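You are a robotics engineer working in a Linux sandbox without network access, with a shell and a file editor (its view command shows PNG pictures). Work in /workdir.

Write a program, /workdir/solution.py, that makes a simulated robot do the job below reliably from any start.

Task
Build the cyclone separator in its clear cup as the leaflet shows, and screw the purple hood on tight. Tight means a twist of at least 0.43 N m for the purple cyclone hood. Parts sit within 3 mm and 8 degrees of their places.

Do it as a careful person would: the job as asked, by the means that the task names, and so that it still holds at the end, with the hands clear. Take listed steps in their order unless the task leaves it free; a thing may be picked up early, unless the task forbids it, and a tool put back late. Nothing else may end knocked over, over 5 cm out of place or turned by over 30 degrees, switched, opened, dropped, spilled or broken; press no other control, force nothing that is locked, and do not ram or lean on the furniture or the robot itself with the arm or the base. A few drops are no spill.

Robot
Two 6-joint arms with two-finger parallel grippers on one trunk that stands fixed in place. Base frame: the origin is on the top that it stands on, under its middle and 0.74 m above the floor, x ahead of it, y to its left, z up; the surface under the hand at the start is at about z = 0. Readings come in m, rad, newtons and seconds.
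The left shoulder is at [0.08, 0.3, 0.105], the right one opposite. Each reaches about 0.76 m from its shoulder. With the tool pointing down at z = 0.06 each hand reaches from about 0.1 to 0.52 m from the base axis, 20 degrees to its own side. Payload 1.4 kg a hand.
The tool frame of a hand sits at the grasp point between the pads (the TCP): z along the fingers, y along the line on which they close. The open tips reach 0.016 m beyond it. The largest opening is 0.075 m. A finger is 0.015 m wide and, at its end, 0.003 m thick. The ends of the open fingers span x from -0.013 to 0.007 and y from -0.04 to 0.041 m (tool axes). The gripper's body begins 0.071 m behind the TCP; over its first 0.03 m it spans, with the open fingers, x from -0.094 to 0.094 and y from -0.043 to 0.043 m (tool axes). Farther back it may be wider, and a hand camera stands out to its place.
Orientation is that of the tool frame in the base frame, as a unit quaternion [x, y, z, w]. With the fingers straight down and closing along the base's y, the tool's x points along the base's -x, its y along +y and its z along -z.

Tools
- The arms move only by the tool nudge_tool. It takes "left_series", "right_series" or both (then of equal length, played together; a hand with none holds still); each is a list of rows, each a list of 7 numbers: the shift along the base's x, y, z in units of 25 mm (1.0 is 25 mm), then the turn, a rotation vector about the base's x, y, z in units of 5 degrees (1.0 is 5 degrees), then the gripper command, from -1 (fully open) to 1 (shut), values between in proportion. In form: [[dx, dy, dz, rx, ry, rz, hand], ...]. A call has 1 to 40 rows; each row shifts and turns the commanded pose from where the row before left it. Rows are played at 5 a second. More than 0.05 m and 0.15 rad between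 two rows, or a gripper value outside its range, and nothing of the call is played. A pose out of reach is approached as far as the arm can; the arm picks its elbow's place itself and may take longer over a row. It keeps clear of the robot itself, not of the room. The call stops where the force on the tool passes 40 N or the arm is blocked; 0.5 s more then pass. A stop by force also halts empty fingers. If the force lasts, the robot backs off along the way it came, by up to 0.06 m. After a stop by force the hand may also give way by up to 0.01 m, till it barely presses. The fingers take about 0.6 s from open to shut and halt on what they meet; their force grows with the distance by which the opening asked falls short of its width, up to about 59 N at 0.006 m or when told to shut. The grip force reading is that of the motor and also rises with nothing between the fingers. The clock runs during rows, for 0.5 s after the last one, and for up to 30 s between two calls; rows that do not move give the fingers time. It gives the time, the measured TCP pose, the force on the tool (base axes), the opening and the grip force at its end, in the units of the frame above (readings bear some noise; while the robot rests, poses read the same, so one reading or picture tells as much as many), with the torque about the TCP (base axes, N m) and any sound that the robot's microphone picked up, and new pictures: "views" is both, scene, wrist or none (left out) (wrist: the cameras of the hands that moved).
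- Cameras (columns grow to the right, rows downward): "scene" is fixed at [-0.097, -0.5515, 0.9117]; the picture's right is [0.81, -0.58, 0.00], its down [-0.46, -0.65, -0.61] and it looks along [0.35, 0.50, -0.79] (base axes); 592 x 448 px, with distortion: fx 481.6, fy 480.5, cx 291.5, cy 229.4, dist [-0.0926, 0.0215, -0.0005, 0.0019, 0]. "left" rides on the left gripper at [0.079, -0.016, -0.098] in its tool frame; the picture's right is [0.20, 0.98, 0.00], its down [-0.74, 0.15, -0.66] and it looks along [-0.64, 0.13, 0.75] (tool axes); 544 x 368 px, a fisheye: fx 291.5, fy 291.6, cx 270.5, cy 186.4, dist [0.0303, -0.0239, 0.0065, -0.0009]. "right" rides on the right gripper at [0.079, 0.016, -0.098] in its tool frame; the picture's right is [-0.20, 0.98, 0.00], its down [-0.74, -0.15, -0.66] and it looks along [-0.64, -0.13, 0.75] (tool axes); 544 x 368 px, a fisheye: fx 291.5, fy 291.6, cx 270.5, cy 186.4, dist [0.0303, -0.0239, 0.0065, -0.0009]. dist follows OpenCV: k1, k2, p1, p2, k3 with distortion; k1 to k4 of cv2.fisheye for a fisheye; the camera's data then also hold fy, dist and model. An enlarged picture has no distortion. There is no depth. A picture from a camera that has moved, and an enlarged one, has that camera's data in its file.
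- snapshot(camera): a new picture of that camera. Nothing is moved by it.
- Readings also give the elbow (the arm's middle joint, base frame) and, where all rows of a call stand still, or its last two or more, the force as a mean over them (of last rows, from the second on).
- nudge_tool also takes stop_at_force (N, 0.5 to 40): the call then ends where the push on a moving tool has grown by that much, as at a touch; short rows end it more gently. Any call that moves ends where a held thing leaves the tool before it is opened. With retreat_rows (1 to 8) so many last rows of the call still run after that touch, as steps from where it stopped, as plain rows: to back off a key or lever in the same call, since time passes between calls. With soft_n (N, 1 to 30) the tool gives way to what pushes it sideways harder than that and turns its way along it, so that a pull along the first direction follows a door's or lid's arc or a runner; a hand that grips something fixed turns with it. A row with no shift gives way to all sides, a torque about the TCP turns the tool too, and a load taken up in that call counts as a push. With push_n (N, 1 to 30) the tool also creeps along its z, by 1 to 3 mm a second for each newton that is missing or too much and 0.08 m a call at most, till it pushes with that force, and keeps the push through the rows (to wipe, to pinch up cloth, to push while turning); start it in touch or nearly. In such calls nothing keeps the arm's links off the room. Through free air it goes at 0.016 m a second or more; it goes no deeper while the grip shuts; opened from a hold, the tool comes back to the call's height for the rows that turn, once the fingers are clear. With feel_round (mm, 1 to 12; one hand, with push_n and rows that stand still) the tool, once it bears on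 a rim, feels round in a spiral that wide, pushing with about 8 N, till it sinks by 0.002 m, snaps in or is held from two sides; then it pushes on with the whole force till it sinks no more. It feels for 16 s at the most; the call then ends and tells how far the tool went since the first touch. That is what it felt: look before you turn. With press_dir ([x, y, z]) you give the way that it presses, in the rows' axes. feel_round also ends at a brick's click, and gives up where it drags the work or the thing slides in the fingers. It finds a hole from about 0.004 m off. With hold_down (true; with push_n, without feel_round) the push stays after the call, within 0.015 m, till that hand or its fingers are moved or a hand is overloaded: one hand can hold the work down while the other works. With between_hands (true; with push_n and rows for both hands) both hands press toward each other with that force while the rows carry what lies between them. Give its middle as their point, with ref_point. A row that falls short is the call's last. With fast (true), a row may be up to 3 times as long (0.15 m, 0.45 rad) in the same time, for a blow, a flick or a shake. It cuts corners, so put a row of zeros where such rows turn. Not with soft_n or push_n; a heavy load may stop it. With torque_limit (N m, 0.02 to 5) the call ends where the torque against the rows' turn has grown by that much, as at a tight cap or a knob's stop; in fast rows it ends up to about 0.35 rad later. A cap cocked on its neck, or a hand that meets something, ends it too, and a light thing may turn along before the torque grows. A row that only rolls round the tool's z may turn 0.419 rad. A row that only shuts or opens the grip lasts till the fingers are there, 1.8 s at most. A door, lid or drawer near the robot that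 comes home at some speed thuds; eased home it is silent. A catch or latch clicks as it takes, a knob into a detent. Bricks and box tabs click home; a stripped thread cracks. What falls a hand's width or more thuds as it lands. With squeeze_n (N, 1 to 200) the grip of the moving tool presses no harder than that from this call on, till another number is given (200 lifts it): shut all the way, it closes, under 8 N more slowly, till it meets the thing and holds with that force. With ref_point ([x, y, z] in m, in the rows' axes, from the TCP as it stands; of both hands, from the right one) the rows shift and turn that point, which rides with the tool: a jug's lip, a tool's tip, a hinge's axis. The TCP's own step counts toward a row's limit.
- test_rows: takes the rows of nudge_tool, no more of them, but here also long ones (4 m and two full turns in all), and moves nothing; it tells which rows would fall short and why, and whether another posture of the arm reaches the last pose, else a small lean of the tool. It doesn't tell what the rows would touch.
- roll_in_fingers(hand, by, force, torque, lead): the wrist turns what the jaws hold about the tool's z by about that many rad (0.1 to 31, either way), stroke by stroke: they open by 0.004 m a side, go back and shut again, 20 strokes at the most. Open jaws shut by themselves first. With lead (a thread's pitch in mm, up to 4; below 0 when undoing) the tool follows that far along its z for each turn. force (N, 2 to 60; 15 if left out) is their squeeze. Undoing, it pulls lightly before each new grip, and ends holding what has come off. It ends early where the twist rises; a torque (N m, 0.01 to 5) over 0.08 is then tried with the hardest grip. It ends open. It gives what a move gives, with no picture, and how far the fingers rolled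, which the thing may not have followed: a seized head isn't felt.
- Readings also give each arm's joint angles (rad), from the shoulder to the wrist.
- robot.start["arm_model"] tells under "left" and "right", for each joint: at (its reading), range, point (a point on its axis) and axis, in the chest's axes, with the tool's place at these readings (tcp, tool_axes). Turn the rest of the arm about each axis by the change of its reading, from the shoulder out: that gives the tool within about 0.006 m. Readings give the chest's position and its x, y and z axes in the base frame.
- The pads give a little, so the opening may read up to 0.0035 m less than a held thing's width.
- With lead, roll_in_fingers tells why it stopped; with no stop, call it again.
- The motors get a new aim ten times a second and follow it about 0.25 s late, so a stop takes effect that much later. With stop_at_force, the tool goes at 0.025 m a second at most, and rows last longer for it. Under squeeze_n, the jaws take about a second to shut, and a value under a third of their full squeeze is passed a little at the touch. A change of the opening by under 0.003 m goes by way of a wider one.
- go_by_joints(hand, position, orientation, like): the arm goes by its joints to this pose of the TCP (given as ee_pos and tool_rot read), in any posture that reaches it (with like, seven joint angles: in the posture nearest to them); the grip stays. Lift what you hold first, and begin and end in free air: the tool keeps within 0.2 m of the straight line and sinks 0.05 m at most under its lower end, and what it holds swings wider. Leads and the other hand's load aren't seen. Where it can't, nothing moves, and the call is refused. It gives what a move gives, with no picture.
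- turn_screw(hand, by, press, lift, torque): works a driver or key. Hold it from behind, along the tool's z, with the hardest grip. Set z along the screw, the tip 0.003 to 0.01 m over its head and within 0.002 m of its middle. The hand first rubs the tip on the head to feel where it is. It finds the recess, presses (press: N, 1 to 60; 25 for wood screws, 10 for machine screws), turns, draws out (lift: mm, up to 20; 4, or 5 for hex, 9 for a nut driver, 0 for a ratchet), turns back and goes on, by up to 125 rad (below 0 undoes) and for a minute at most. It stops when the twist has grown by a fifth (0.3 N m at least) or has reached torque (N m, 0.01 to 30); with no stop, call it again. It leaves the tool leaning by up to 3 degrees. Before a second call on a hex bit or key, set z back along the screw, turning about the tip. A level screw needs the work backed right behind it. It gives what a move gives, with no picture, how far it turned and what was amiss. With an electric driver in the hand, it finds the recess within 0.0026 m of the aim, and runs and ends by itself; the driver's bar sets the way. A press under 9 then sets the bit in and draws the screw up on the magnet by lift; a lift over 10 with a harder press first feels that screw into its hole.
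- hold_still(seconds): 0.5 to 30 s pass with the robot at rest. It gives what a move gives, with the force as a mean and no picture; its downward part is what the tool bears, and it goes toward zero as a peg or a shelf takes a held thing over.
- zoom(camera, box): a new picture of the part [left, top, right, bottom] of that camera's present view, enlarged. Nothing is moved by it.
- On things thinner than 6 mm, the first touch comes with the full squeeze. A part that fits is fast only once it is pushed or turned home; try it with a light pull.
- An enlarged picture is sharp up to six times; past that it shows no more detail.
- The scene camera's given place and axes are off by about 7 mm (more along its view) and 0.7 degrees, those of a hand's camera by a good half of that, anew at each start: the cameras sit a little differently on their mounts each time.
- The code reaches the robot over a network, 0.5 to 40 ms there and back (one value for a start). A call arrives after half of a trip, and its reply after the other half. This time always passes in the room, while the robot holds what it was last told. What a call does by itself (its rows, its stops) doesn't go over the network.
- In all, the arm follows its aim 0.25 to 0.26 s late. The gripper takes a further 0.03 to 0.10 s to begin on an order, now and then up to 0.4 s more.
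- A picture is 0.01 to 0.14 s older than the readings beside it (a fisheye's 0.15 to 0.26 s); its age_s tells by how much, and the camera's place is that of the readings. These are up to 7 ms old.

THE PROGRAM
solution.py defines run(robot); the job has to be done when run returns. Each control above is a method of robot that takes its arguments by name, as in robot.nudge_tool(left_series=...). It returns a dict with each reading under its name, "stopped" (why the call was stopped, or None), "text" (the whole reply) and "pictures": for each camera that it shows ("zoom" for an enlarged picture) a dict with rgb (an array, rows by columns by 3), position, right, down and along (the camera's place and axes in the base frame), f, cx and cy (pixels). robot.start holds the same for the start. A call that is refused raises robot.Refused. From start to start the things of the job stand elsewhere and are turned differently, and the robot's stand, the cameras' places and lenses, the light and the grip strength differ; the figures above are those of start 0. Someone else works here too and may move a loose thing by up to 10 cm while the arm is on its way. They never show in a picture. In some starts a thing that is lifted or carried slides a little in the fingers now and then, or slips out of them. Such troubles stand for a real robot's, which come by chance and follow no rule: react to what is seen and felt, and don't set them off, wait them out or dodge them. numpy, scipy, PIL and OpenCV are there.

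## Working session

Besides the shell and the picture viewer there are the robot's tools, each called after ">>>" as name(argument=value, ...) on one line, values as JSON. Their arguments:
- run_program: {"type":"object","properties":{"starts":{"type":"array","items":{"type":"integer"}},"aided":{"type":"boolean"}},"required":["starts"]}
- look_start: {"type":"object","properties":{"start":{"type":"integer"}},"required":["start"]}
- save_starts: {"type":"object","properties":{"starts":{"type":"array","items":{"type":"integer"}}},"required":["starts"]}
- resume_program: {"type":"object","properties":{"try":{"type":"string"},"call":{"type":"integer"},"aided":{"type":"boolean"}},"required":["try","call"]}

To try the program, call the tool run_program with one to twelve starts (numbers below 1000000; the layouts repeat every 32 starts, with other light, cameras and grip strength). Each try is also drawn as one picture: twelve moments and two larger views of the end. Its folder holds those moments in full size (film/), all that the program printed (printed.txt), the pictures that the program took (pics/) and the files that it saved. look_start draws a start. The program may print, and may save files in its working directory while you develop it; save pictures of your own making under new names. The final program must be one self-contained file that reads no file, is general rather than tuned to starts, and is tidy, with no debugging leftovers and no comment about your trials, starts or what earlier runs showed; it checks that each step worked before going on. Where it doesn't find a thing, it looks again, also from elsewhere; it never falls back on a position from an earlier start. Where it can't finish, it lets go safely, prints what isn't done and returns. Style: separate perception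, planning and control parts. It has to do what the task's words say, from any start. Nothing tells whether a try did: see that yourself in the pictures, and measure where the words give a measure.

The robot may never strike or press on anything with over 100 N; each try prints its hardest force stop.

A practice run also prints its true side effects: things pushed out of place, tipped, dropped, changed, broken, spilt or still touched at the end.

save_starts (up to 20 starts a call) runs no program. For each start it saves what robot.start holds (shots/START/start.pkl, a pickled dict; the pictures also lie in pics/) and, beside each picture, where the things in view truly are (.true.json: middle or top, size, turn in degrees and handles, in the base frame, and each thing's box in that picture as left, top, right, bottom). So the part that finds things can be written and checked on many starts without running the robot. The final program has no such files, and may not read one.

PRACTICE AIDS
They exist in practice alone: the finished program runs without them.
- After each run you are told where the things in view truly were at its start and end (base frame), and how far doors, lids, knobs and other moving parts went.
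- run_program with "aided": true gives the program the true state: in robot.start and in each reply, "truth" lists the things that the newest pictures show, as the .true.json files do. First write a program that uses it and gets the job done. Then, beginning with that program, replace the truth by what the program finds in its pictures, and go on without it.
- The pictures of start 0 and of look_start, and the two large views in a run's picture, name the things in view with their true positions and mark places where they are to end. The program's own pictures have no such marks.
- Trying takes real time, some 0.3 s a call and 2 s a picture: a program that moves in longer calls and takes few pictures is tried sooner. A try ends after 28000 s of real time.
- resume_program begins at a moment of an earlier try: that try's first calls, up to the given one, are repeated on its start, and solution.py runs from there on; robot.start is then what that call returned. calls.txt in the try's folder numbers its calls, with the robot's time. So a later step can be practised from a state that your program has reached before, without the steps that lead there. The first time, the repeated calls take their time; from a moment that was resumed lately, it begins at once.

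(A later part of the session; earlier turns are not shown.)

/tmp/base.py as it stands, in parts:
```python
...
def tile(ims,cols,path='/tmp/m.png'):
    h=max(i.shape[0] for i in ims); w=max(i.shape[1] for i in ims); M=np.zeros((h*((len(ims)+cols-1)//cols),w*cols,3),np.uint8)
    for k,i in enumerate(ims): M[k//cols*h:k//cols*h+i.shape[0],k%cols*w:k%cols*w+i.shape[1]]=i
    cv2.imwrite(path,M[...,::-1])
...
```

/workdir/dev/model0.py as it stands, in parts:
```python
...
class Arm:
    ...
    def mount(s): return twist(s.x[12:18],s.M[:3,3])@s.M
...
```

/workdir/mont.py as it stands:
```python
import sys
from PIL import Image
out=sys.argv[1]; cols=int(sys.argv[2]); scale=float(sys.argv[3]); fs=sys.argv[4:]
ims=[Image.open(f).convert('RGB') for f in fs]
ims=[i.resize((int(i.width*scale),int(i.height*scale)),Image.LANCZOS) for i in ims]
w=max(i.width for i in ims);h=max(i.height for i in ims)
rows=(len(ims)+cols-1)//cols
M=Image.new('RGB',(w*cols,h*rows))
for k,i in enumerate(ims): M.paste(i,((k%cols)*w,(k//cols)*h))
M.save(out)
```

```bash
mkdir -p /workdir/src && cd /workdir/src && cat > a_geometry.py <<'E'
"""Builds the cyclone separator in its cup and screws the hood on.

The file has five parts: geometry (poses, kinematics, the parts' shapes),
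perception (finding things in pictures, calibrating the arms), planning
(grasps and collision-free paths), control (moves, grips, screwing) and the
job that ties them together. Units are metres and radians; poses are 4x4
matrices in the base frame, and most helpers also take stacks of them.
"""
import itertools
from dataclasses import dataclass, field

import cv2
import numpy as np
from scipy.optimize import linear_sum_assignment
from scipy.spatial.transform import Rotation

MM = 0.001
DEG = np.pi / 180


class Trouble(Exception):
    """A step did not work; it may be tried again."""


# =============================================================================
# Geometry: poses
# =============================================================================

def shift(x=0.0, y=0.0, z=0.0):
    x, y, z = np.broadcast_arrays(x, y, z)
    pose = np.zeros(x.shape + (4, 4)) + np.eye(4)
    pose[..., 0, 3], pose[..., 1, 3], pose[..., 2, 3] = x, y, z
    return pose


def turn(axis, angle):
    i, j = (axis + 1) % 3, (axis + 2) % 3
    pose = np.zeros(np.shape(angle) + (4, 4)) + np.eye(4)
    pose[..., i, i] = pose[..., j, j] = np.cos(angle)
    pose[..., j, i] = np.sin(angle)
    pose[..., i, j] = -np.sin(angle)
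    return pose


def rx(angle):
    return turn(0, angle)


def ry(angle):
    return turn(1, angle)


def rz(angle):
    return turn(2, angle)


inv = np.linalg.inv
norm = np.linalg.norm


def place(pose):
    return pose[..., :3, 3]


def apply(pose, points):
    """The points (n x 3) carried by each pose."""
    return points @ pose[..., :3, :3].swapaxes(-1, -2) + pose[..., None, :3, 3]


def frame(axes, origin):
    """The pose with these three axes (made square) and this origin."""
    u, _, vt = np.linalg.svd(np.array(axes, float).T)
    pose = shift(*origin)
    pose[:3, :3] = u @ vt
    return pose


def twist(step, centre):
    """Shift by step[:3] and turn by the rotation vector step[3:] about centre."""
    step = np.asarray(step, float)
    rotation = Rotation.from_rotvec(step[..., 3:].reshape(-1, 3)).as_matrix()
    pose = np.zeros(step.shape[:-1] + (4, 4)) + np.eye(4)
    pose[..., :3, :3] = rotation.reshape(step.shape[:-1] + (3, 3))
    pose[..., :3, 3] = centre + step[..., :3] - pose[..., :3, :3] @ centre
    return pose


def gap(to, start):
    """The shift and rotation vector that lead from one pose to another."""
    rotation = to[..., :3, :3] @ start[..., :3, :3].swapaxes(-1, -2)
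    vector = Rotation.from_matrix(rotation.reshape(-1, 3, 3)).as_rotvec()
    return np.concatenate([place(to) - place(start),
                           vector.reshape(rotation.shape[:-1])], -1)


def line(start, end, count=8):
    """Poses evenly spaced on the straight way, both ends included."""
    steps = np.linspace(0, 1, count)[:, None] * gap(end, start)
    return twist(steps, place(start)) @ start


def tilt(pose):
    return np.arccos(np.clip(pose[..., 2, 2], -1, 1))


def heading(pose):
    return np.arctan2(pose[1, 0] - pose[0, 1], pose[0, 0] + pose[1, 1])


def wrap(angle, period=2 * np.pi):
    return (angle + period / 2) % period - period / 2


def grid(*axes):
    """All combinations of the values, as one flat array for each axis."""
    return [values.ravel() for values in np.meshgrid(*axes, indexing="ij")]


def span(limit, step):
    count = round(limit / step)
    return np.arange(-count, count + 1) * step


# =============================================================================
# Geometry: the arms
# =============================================================================

SIDE = {"left": 1.0, "right": -1.0}
BASE = np.array([0.06, 0.30, 0.105])
SHOULDER, UPPER_ARM, FOREARM, WRIST, CRANK = 0.02, 0.264, 0.2523, 0.074, 0.2402
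FLANGE_TO_TCP = shift(0.044, 0, 0.1663)
JOINT_LOW = np.array([-2.58, -1.535, 0.035, -1.5359, 0.035, -2.059])
JOINT_HIGH = np.array([3.019, 2.059, 3.054, 1.5359, 3.1067, 2.059])
FULL_OPENING = 0.075
DOWN = np.diag([-1.0, 1.0, -1.0, 1.0])


def pointing(yaw, pitch, roll=0.0):
    """The tool facing along yaw, its fingers pitched outward from straight down."""
    return rz(yaw) @ ry(-pitch) @ rx(roll) @ DOWN


def link_poses(side, joints):
    """Poses of the upper arm, the forearm, the wrist link and the tool."""
    q = np.moveaxis(joints, -1, 0)
    upper = shift(*BASE * (1, side, 1)) @ rz(-side * q[0]) @ shift(SHOULDER) @ ry(q[1])
    fore = upper @ shift(z=UPPER_ARM) @ ry(q[2] - CRANK)
    wrist = fore @ shift(z=FOREARM) @ ry(q[3] + CRANK)
    flange = wrist @ shift(z=WRIST) @ rx(-side * (q[4] - np.pi / 2)) @ rz(-side * q[5])
    return upper, fore, wrist, flange @ FLANGE_TO_TCP


def forward(side, joints):
    return link_poses(side, joints)[3]


def backward(side, tool):
    """The joint angles for tool poses; NaN where they are too far away."""
    x, y, z = np.moveaxis(place(tool @ inv(FLANGE_TO_TCP)) - BASE * (1, side, 1), -1, 0)
    azimuth = np.arctan2(y, x)
    local = rz(-azimuth) @ tool
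    sway = -np.arcsin(np.clip(local[..., 1, 2], -1, 1))
    slope = np.arctan2(local[..., 0, 2], local[..., 2, 2]) % (2 * np.pi)
    rest = rx(-sway) @ ry(-slope) @ local
    roll = np.arctan2(rest[..., 1, 0], rest[..., 0, 0])
    out = np.hypot(x, y) - SHOULDER - WRIST * np.sin(slope)
    up = z - WRIST * np.cos(slope)
    cosine = (out ** 2 + up ** 2 - UPPER_ARM ** 2 - FOREARM ** 2) / (2 * UPPER_ARM * FOREARM)
    bend = np.arccos(np.where(np.abs(cosine) < 1, cosine, np.nan))
    lean = np.arctan2(out, up) - np.arctan2(FOREARM * np.sin(bend),
                                            UPPER_ARM + FOREARM * np.cos(bend))
    return np.stack([-side * azimuth, lean, bend + CRANK, slope - lean - bend - CRANK,
                     np.pi / 2 - side * sway, -side * roll], -1)


def joint_room(joints):
    """The least distance to a joint limit; negative where there is no solution."""
    room = np.minimum(joints - JOINT_LOW, JOINT_HIGH - joints).min(-1)
    return np.nan_to_num(room, nan=-1.0)


class ArmModel:
    """Where the tool and the hand camera truly are for given joint readings.

    The 18 errors are six joint offsets, a twist of the arm's base and a twist
    of the camera on its mount.
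    """

    def __init__(self, side, mount, errors=np.zeros(18)):
        self.side, self.nominal_mount, self.errors = side, mount, errors
        self.foot = BASE * (1, side, 0)
        self.base = twist(errors[6:12], self.foot)
        self.mount = twist(errors[12:], place(mount)) @ mount

    def changed(self, step):
        return ArmModel(self.side, self.nominal_mount, self.errors + step)

    def links(self, joints):
        return [self.base @ pose for pose in link_poses(self.side, joints + self.errors[:6])]

    def tool(self, joints):
        return self.base @ forward(self.side, joints + self.errors[:6])

    def camera(self, joints):
        return self.tool(joints) @ self.mount

    def solve(self, tool):
        return backward(self.side, inv(self.base) @ tool) - self.errors[:6]
E
cd /workdir; python3 - <<'E'
import numpy as np,pickle,time
exec(open('src/a_geometry.py').read())
for s in (0,5,9):
    st=pickle.load(open(f'shots/{s}/start.pkl','rb'))
    for h in SIDE:
        q=np.array(st[h+'_joint angles'])[[0,1,3,4,5,6]]; T=forward(SIDE[h],q)
        print(np.round((place(T)-st[h+'_ee_pos'])*1000,1),np.round(backward(SIDE[h],T)-q,6).max())
        p=st['pictures'][h]; C=frame([p['right'],p['down'],p['along']],p['position'])
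        Tt=shift(*st[h+'_ee_pos']); Tt[:3,:3]=Rotation.from_quat(st[h+'_tool_rot']).as_matrix()
        M=inv(Tt)@C; print(np.round(M[:3].T,4).tolist())
print({k:(v if k!='rgb' else v.shape) for k,v in p.items()})
print({k:(v if k!='rgb' else v.shape) for k,v in st['pictures']['scene'].items()})
q=np.random.rand(5000,6); t=time.time(); T=forward(1,q); print(time.time()-t); t=time.time(); backward(1,T); print(time.time()-t)
t=time.time()
for i in range(100): forward(1,q[0])
print((time.time()-t)/100)
E
python3 mont.py /tmp/m.png 3 0.75 runs/008_start0/pics/0{09_left,14_right,22_left,27_left,33_left,17_right}.png
```

```text
[ 0.1 -0.3  0.1] -0.0
[[0.2032, 0.9791, 0.0007], [-0.7384, 0.1537, -0.6566], [-0.643, 0.1329, 0.7543], [0.0784, -0.015, -0.0973]]
[0.1 0.  0.3] 0.0
[[-0.2014, 0.9795, 0.0002], [-0.7386, -0.1517, -0.6569], [-0.6434, -0.1325, 0.754], [0.0785, 0.0158, -0.0984]]
[-0.2 -0.4  0.1] 0.0
[[0.2034, 0.9791, -0.0005], [-0.7379, 0.1529, -0.6574], [-0.6436, 0.1341, 0.7536], [0.0779, -0.0167, -0.0974]]
[0.3 0.3 0.1] 0.0
[[-0.2034, 0.9791, 0.0009], [-0.739, -0.1529, -0.6562], [-0.6423, -0.1341, 0.7546], [0.0789, 0.0167, -0.0984]]
[ 0.  -0.1  0.2] -0.0
[[0.2022, 0.9793, -0.0014], [-0.7384, 0.1515, -0.6571], [-0.6433, 0.1339, 0.7538], [0.0783, -0.0156, -0.0973]]
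[0.2 0.  0.4] 0.0
[[-0.2027, 0.9792, -0.0005], [-0.7376, -0.153, -0.6577], [-0.6442, -0.1329, 0.7533], [0.0786, 0.0158, -0.0983]]
{'position': array([ 0.3201, -0.2797,  0.2246]), 'right': array([0.2067, 0.9784, 0.0051]), 'down': array([ 0.7473, -0.1611,  0.6446]), 'along': array([ 0.6315, -0.1294, -0.7646]), 'f': 291.5, 'cx': 270.5, 'cy': 186.4, 'fy': 291.6, 'dist': array([ 0.0303, -0.0239,  0.0065, -0.0009]), 'model': 'fisheye', 'age_s': 0.227, 'rgb': (368, 544, 3)}
{'position': array([-0.4777,  0.8754,  1.3957]), 'right': array([-0.7801, -0.6257,  0.    ]), 'down': array([-0.4631,  0.5774, -0.6724]), 'along': array([ 0.4207, -0.5245, -0.7402]), 'f': 558.4, 'cx': 291.5, 'cy': 229.4, 'fy': 557.1, 'dist': array([-0.0926,  0.0215, -0.0005,  0.0019,  0.    ]), 'model': 'radial', 'age_s': 0.023, 'rgb': (448, 592, 3)}
0.004195690155029297
0.002042531967163086
7.631540298461913e-05
```

View /tmp/m.png

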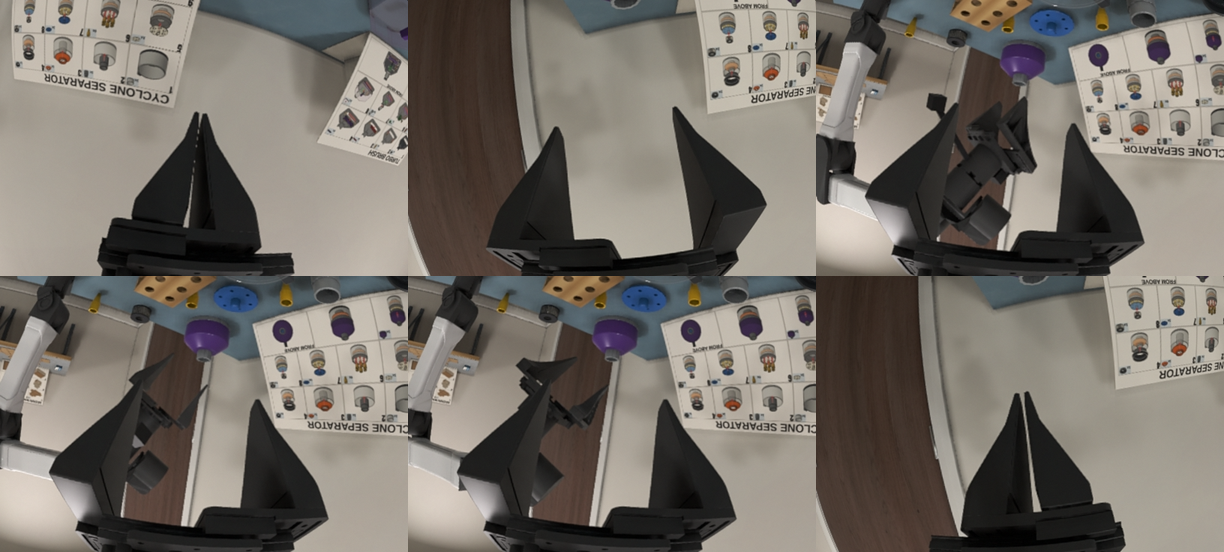

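```bash
cd /workdir/src && cat > b_shapes.py <<'E'


# =============================================================================
# Geometry: the things (sizes in millimetres, z up from each thing's foot)
# =============================================================================

SMOOTH = 0


def circle(radius, count, z=0.0):
    angle = np.arange(count) * 2 * np.pi / count
    return np.c_[radius * np.cos(angle), radius * np.sin(angle), np.full(count, z)]


def six(radius, size, z):
    return [(x, y, z, size) for x, y, _ in circle(radius, 6)]


def box_edges(box):
    corners = list(itertools.product(*box))
    return [(a, b) for a, b in itertools.combinations(corners, 2)
            if np.count_nonzero(np.subtract(a, b)) == 1 and b[2] == box[2][1]]


def outside(*beyond):
    """Distance to a block, from how far a point lies beyond each pair of its faces."""
    return (np.sqrt(sum(np.maximum(b, 0) ** 2 for b in beyond))
            + np.minimum(np.max(beyond, 0), 0))


class Shape:
    """A turned profile and boxes, with the edges that a camera sees on them.

    profile: (r, z) points up the outside and down the inside; a third value
    marks one without a visible crease. holes, rings: level circles (x, y, z, r),
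    those of holes going right through. bands: (inner r, outer r, low z, high z)
    that enclose the profile for collision checks.
    """

    def __init__(self, profile=(), holes=(), rings=(), boxes=(), lines=(), bands=()):
        def metres(values, *shape):
            return np.array(values, float).reshape(-1, *shape) * MM

        creases = [(0, 0, p[1], p[0]) for p in profile if p[0] and len(p) == 2]
        self.profile = metres([p[:2] for p in profile], 2)
        self.holes = metres(holes, 4)
        self.rings = metres([*rings, *holes, *creases], 4)
        self.boxes = metres(boxes, 3, 2)
        self.lines = metres([*lines, *(e for box in boxes for e in box_edges(box))], 2, 3)
        self.bands = metres(bands, 4)
        self.hull = np.vstack(
            [circle(r * part, int(r * part / 0.002) + 1, z) for _, r, low, high in self.bands
             for part, z in ((1, low), (0.7, low), (0.35, low), (1, high))]
            + [self.lines.reshape(-1, 3)])
        self.middle = (self.hull.min(0) + self.hull.max(0)) / 2
        self.size = norm(self.hull - self.middle, axis=1).max()
        self.radius = self.bands[:, 1].max(initial=0)

    def distance(self, points):
        x, y, z = points.T
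        r = np.hypot(x, y)
        return np.min(
            [outside(np.maximum(r - outer, inner - r if inner else -1),
                     np.maximum(low - z, z - high)) for inner, outer, low, high in self.bands]
            + [outside(*np.maximum(box[:, 0] - points, points - box[:, 1]).T)
               for box in self.boxes], 0)

    def outline(self, eye):
        """The straight sides of the profile as seen from the eye."""
        sides = []
        for (r0, z0), (r1, z1) in zip(self.profile, self.profile[1:]):
            if z1 - z0 > 0.0035:
                cosine = (r0 + (r1 - r0) * (eye[2] - z0) / (z1 - z0)) / (norm(eye[:2]) + 1e-9)
                if abs(cosine) < 0.95:
                    for angle in np.arctan2(eye[1], eye[0]) + np.arccos(cosine) * np.r_[1, -1]:
                        c, s = np.cos(angle), np.sin(angle)
                        sides.append(np.array([[r0 * c, r0 * s, z0], [r1 * c, r1 * s, z1]]))
        return sides

    def edges(self, eye, step):
        """Points along all edges, and the edges' directions there."""
        points, directions = [], []
        for x, y, z, r in self.rings:
            unit = circle(1, max(10, int(2 * np.pi * r / step)))
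            points.append(unit * r + (x, y, z))
            directions.append(np.cross((0, 0, 1), unit))
        for a, b in [*self.lines, *self.outline(eye)]:
            count = max(1, int(norm(b - a) / step))
            points.append(a + (b - a) * (np.arange(count)[:, None] + 0.5) / count)
            directions.append(np.tile((b - a) / norm(b - a), (count, 1)))
        return np.vstack(points), np.vstack(directions)

    def hides(self, points, eye):
        """Which points this shape hides from the eye."""
        rays = eye - points
        far = norm(rays, axis=1)
        rays = rays / far[:, None]
        rays[np.abs(rays) < 1e-9] = 1e-9
        hidden = np.zeros(len(points), bool)
        skin = 0.05 * MM

        def between(t):
            return (t > 0.4 * MM) & (t < far)

        for (r0, z0), (r1, z1) in zip(self.profile, self.profile[1:]):
            if z0 == z1:
                t = (z0 - points[:, 2]) / rays[:, 2]
                hit = points[:, :2] + t[:, None] * rays[:, :2]
                r = norm(hit, axis=1)
                solid = (norm(hit[:, None] - self.holes[:, :2], axis=2) > self.holes[:, 3]).all(1)
                hidden |= between(t) & solid & ((r - r0) * (r - r1) <= 0)
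                continue
            slope = (r1 - r0) / (z1 - z0)
            r = r0 + slope * (points[:, 2] - z0) - skin * np.sign(z1 - z0)
            a = (rays[:, :2] ** 2).sum(1) - (slope * rays[:, 2]) ** 2
            b = (points[:, :2] * rays[:, :2]).sum(1) - r * slope * rays[:, 2]
            square = b * b - a * ((points[:, :2] ** 2).sum(1) - r * r)
            for root in np.sqrt(np.maximum(square, 0)) * np.c_[[1, -1]]:
                t = (root - b) / a
                z = points[:, 2] + t * rays[:, 2]
                hidden |= (square > 0) & between(t) & ((z - z0) * (z - z1) <= 0)
        for box in self.boxes:
            t = (box.T[:, None] + skin * np.r_[1, -1][:, None, None] - points) / rays
            enter, leave = t.min(0).max(1), t.max(0).min(1)
            hidden |= (leave > np.maximum(enter, 0.4 * MM)) & (enter < far)
        return hidden


@dataclass(frozen=True, eq=False)
class Kind:
    """A kind of thing; for a part also how it is gripped and where it goes (mm)."""
    name: str
    shape: Shape
    colour: str = ""
    period: float = 0.0     # the turn after which it looks the same; 0 if round
    tips: float = 0.0       # height of the fingertips on it
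    width: float = 0.0      # what the fingers read when they hold it
    aside: float = 0.0      # distance of a pinched wall from its axis
    squeeze: float = 200.0  # newtons
    seat: float = 0.0       # height of its foot when it is built in
    entry: float = 0.0      # height of its foot when it first has to fit closely
    clear: float = 0.0      # height of its foot for passing over the assembly
    lying: tuple = ()       # tilt (degrees) and height of its foot when on its side


TUBE = Kind(
    "grey dust tube",
    Shape([(20.5, 0, SMOOTH), (25.5, 0), (25.5, 47), (23.3, 47, SMOOTH), (23.3, 67), (20.5, 67),
           (20.5, 0, SMOOTH)], bands=[(0, 25.5, 0, 67)]),
    "grey", tips=49, width=45, seat=14, entry=34, clear=104, lying=(90, 25.5))
SKIRT = Kind(
    "orange dust skirt",
    Shape([(50, 0), (50, 2, SMOOTH), (27.5, 17), (27.5, 28), (24.5, 28), (24.5, 17),
           (50, 0, SMOOTH)], bands=[(0, 50, 0, 6), (0, 42, 6, 13), (0, 30, 13, 28)]),
    "orange", tips=18, width=52.7, seat=45, entry=66, clear=104)
SHROUD = Kind(
    "mesh shroud",
    Shape([(49, 0), (52, 0), (52, 28, SMOOTH), (60.5, 28), (60.5, 32), (57, 32, SMOOTH), (57, 50),
           (53.5, 50), (53.5, 32, SMOOTH), (49, 32), (49, 0, SMOOTH)],
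          bands=[(48, 60.5, 0, 32), (53.5, 57, 32, 50)]),
    "dark", tips=37, width=3, aside=55, seat=59, entry=66, clear=104)
DECK = Kind(
    "white cone deck",
    Shape([(0, 0), (52, 0), (52, 4), (8, 4), (8, 20), (0, 20)], holes=six(35, 10, 4),
          bands=[(0, 52, 0, 4), (0, 8, 4, 20)]),
    "white", period=60 * DEG, tips=7.5, width=14.5, seat=92, entry=109, clear=124)
CONE = Kind(
    "yellow cyclone cone",
    Shape([(0, 0), (4.5, 0), (9.5, 27, SMOOTH), (11.7, 27), (11.7, 54), (9.5, 54),
           (9.5, 27, SMOOTH), (0, 27)], bands=[(0, 9, 0, 27), (0, 11.7, 27, 54)]),
    "yellow", tips=41, width=22.3, squeeze=15, seat=69, entry=96, clear=138, lying=(77, 4.4))
DISC = Kind(
    "blue vortex disc",
    Shape([(0, 10), (50, 10), (50, 14), (11, 14), (11, 36), (0, 36)], holes=six(35, 4, 14),
          bands=[(0, 50, 0, 14), (0, 11, 14, 36)]),
    "blue", period=60 * DEG, tips=19, width=20.4, seat=113, entry=123, clear=138)
CARTRIDGE = Kind(
    "small pleated cartridge",
    Shape([(11.5, 0, SMOOTH), (27, 0), (27, 30), (11.5, 30), (11.5, 0, SMOOTH)],
          bands=[(0, 27, 0, 30)]),
    "dark", tips=12, width=52.9, seat=127, entry=149, clear=164, lying=(90, 27))
HOOD = Kind(
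    "purple cyclone hood",
    Shape([(0, 0), (65, 0), (65, 10, SMOOTH), (63.5, 10), (63.5, 52), (28, 82, SMOOTH), (20, 82),
           (20, 106), (14, 106), (14, 82, SMOOTH), (0, 82)],
          bands=[(0, 65, 0, 58), (0, 54, 58, 70), (0, 40, 70, 82), (0, 21, 82, 106)]),
    "purple", tips=85, width=40.1, seat=85.5, entry=109, clear=174)
BUILD_ORDER = [TUBE, SKIRT, SHROUD, DECK] + 6 * [CONE] + [DISC, CARTRIDGE, HOOD]
HOLE_CIRCLE = 35 * MM

JIG = Kind(
    "jig with the clear cup",
    Shape([(0, 9), (61, 9), (61, 19), (0, 19)],
          rings=[(x, y, 9.5, 4) for x in (-68, 92) for y in (-68, 68)],
          boxes=[((-78, 102), (-78, 78), (0, 9)), ((-74, -62), (-15, 15), (9, 25)),
                 ((-15, 15), (62, 74), (9, 25)), ((-15, 15), (-74, -62), (9, 25)),
                 ((64, 92), (9, 21), (9, 25)), ((64, 92), (-21, -9), (9, 25)),
                 ((95, 102), (-15, 15), (9, 25))],
          bands=[(57, 62, 9, 89), (0, 57, 9, 19)]),
    "wood", period=2 * np.pi)
CUP_HANDLE = Kind("handle of the cup", Shape(boxes=[((62, 93), (-9, 9), (15, 80))]))
STAND_HOLES = [(x, y, 40, 10) for x in (-25, 25) for y in (-50, 0, 50)]
STAND = Kind("cone stand", Shape(rings=STAND_HOLES, boxes=[((-50, 50), (-75, 75), (0, 40))]),
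             "wood", period=np.pi)


@dataclass(eq=False)
class Thing:
    kind: Kind
    pose: np.ndarray
    fixed: bool = False

    @property
    def middle(self):
        return apply(self.pose, self.kind.shape.middle[None])[0]
E
cd /workdir; cat runs/*/printed.txt | grep -i leaflet | head -3; python3 - <<'E'
import json,glob
for s in (0,10):
  for f in glob.glob(f'shots/{s}/pics/*.true.json'):
    t=json.load(open(f))['things']
    for x in t:
        if not any(n in x['name'] for n in ('cone','hood','disc','shroud','tube','skirt','cartridge')) or 'leaflet' in x['name']: print(s,{k:v for k,v in x.items() if k!='box'})
E
python3 mont.py /tmp/m.png 2 1.0 shots/10/pics/000_scene.png shots/13/pics/000_scene.png shots/6/pics/000_scene.png shots/15/pics/000_scene.png
```

```text
[{'name': 'grey dust tube', 'centre': [0.443, 0.103, 0.034], 'size': [0.051, 0.051, 0.067], 'yaw': 120.0, 'tilt': 0, 'foot_top_z': [0.0, 0.067]}, {'name': 'orange dust skirt', 'centre': [0.258, 0.349, 0.014], 'size': [0.1, 0.1, 0.028], 'yaw': 76.0, 'tilt': 0, 'foot_top_z': [0.0, 0.028]}, {'name': 'mesh shroud', 'centre': [0.442, 0.268, 0.025], 'size': [0.121, 0.121, 0.05], 'yaw': 62.0, 'tilt': 0, 'foot_top_z': [0.0, 0.05]}, {'name': 'white cone deck', 'centre': [0.455, 0.441, 0.01], 'size': [0.104, 0.102, 0.02], 'yaw': 142.0, 'tilt': 0, 'foot_top_z': [0.0, 0.02]}, {'name': 'yellow cyclone cone', 'centre': [0.076, -0.092, 0.027], 'size': [0.024, 0.023, 0.054], 'yaw': 170.0, 'tilt': 0, 'foot_top_z': [0.0, 0.054]}, {'name': 'yellow cyclone cone', 'centre': [0.217, 0.243, 0.027], 'size': [0.024, 0.023, 0.054], 'yaw': 12.0, 'tilt': 0, 'foot_top_z': [0.0, 0.054]}, {'name': 'yellow cyclone cone', 'centre': [0.13, 0.036, 0.027], 'size': [0.024, 0.023, 0.054], 'yaw': -100.0, 'tilt': 0, 'foot_top_z': [0.0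, 0.054]}, {'name': 'yellow cyclone cone', 'centre': [0.346, -0.145, 0.027], 'size': [0.024, 0.023, 0.054], 'yaw': 173.0, 'tilt': 0, 'foot_top_z': [0.0, 0.054]}, {'name': 'yellow cyclone cone', 'centre': [0.172, -0.335, 0.027], 'size': [0.024, 0.023, 0.054], 'yaw': -73.0, 'tilt': 0, 'foot_top_z': [0.0, 0.054]}, {'name': 'yellow cyclone cone', 'centre': [0.445, 0.02, 0.027], 'size': [0.024, 0.023, 0.054], 'yaw': 63.0, 'tilt': 0, 'foot_top_z': [0.0, 0.054]}, {'name': 'blue vortex disc', 'centre': [0.427, -0.1, 0.018], 'size': [0.1, 0.1, 0.036], 'yaw': -90.0, 'tilt': 0, 'foot_top_z': [0.0, 0.036]}, {'name': 'small pleated cartridge', 'centre': [0.301, -0.335, 0.015], 'size': [0.054, 0.054, 0.03], 'yaw': 140.0, 'tilt': 0, 'foot_top_z': [0.0, 0.03]}, {'name': 'purple cyclone hood', 'centre': [0.489, -0.269, 0.053], 'size': [0.13, 0.13, 0.106], 'yaw': -121.0, 'tilt': 0, 'foot_top_z': [0.0, 0.106]}, {'name': 'cone stand', 'centre': [0.282, -0.13, 0.02], 'size': [0.15, 0.1, 0.04], 'yaw': -90.0, 'tilt': 0, 'foot_top_z': [0.0, 0.04]}, {'name': 'clear cyclone cup', 'centre': [0.308, 0.065, 0.049], 'size': [0.122, 0.153, 0.08], 'yaw': -90.0, 'tilt': 0, 'foot_top_z': [0.009, 0.089]}, {'name': 'cyclone leaflet', 'centre': [0.636, 0.065, 0.133], 'size': [0.42, 0.193, 0.265], 'yaw': -90.0, 'tilt': 0, 'foot_top_z': [0.0, 0.265]}]
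0 {'name': 'clear cyclone cup', 'centre': [0.308, 0.065, 0.049], 'size': [0.122, 0.153, 0.08], 'yaw': -90.0, 'tilt': 0, 'foot_top_z': [0.009, 0.089]}
0 {'name': 'cyclone leaflet', 'centre': [0.636, 0.065, 0.133], 'size': [0.42, 0.193, 0.265], 'yaw': -90.0, 'tilt': 0, 'foot_top_z': [0.0, 0.265]}
0 {'name': 'clear cyclone cup', 'centre': [0.308, 0.065, 0.049], 'size': [0.122, 0.153, 0.08], 'yaw': -90.0, 'tilt': 0, 'foot_top_z': [0.009, 0.089]}
0 {'name': 'cyclone leaflet', 'centre': [0.636, 0.065, 0.133], 'size': [0.42, 0.193, 0.265], 'yaw': -90.0, 'tilt': 0, 'foot_top_z': [0.0, 0.265]}
0 {'name': 'clear cyclone cup', 'centre': [0.308, 0.065, 0.049], 'size': [0.122, 0.153, 0.08], 'yaw': -90.0, 'tilt': 0, 'foot_top_z': [0.009, 0.089]}
0 {'name': 'cyclone leaflet', 'centre': [0.636, 0.065, 0.133], 'size': [0.42, 0.193, 0.265], 'yaw': -90.0, 'tilt': 0, 'foot_top_z': [0.0, 0.265]}
10 {'name': 'clear turbo brush cover', 'centre': [0.426, 0.22, 0.029], 'size': [0.172, 0.136, 0.058], 'yaw': -90.0, 'tilt': 0, 'foot_top_z': [0.0, 0.058]}
10 {'name': 'clear cyclone cup', 'centre': [0.308, -0.335, 0.049], 'size': [0.122, 0.153, 0.08], 'yaw': -90.0, 'tilt': 0, 'foot_top_z': [0.009, 0.089]}
10 {'name': 'red comb', 'centre': [0.302, 0.22, 0.024], 'size': [0.1, 0.007, 0.03], 'yaw': -90.0, 'tilt': 0, 'foot_top_z': [0.009, 0.039]}
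10 {'name': 'clear turbo brush cover', 'centre': [0.426, 0.22, 0.029], 'size': [0.172, 0.136, 0.058], 'yaw': -90.0, 'tilt': 0, 'foot_top_z': [0.0, 0.058]}
10 {'name': 'clear cyclone cup', 'centre': [0.308, -0.335, 0.049], 'size': [0.122, 0.153, 0.08], 'yaw': -90.0, 'tilt': 0, 'foot_top_z': [0.009, 0.089]}
10 {'name': 'red comb', 'centre': [0.302, 0.22, 0.024], 'size': [0.1, 0.007, 0.03], 'yaw': -90.0, 'tilt': 0, 'foot_top_z': [0.009, 0.039]}
10 {'name': 'clear turbo brush cover', 'centre': [0.426, 0.22, 0.029], 'size': [0.172, 0.136, 0.058], 'yaw': -90.0, 'tilt': 0, 'foot_top_z': [0.0, 0.058]}
10 {'name': 'clear cyclone cup', 'centre': [0.308, -0.335, 0.049], 'size': [0.122, 0.153, 0.08], 'yaw': -90.0, 'tilt': 0, 'foot_top_z': [0.009, 0.089]}
10 {'name': 'red comb', 'centre': [0.302, 0.22, 0.024], 'size': [0.1, 0.007, 0.03], 'yaw': -90.0, 'tilt': 0, 'foot_top_z': [0.009, 0.039]}
```

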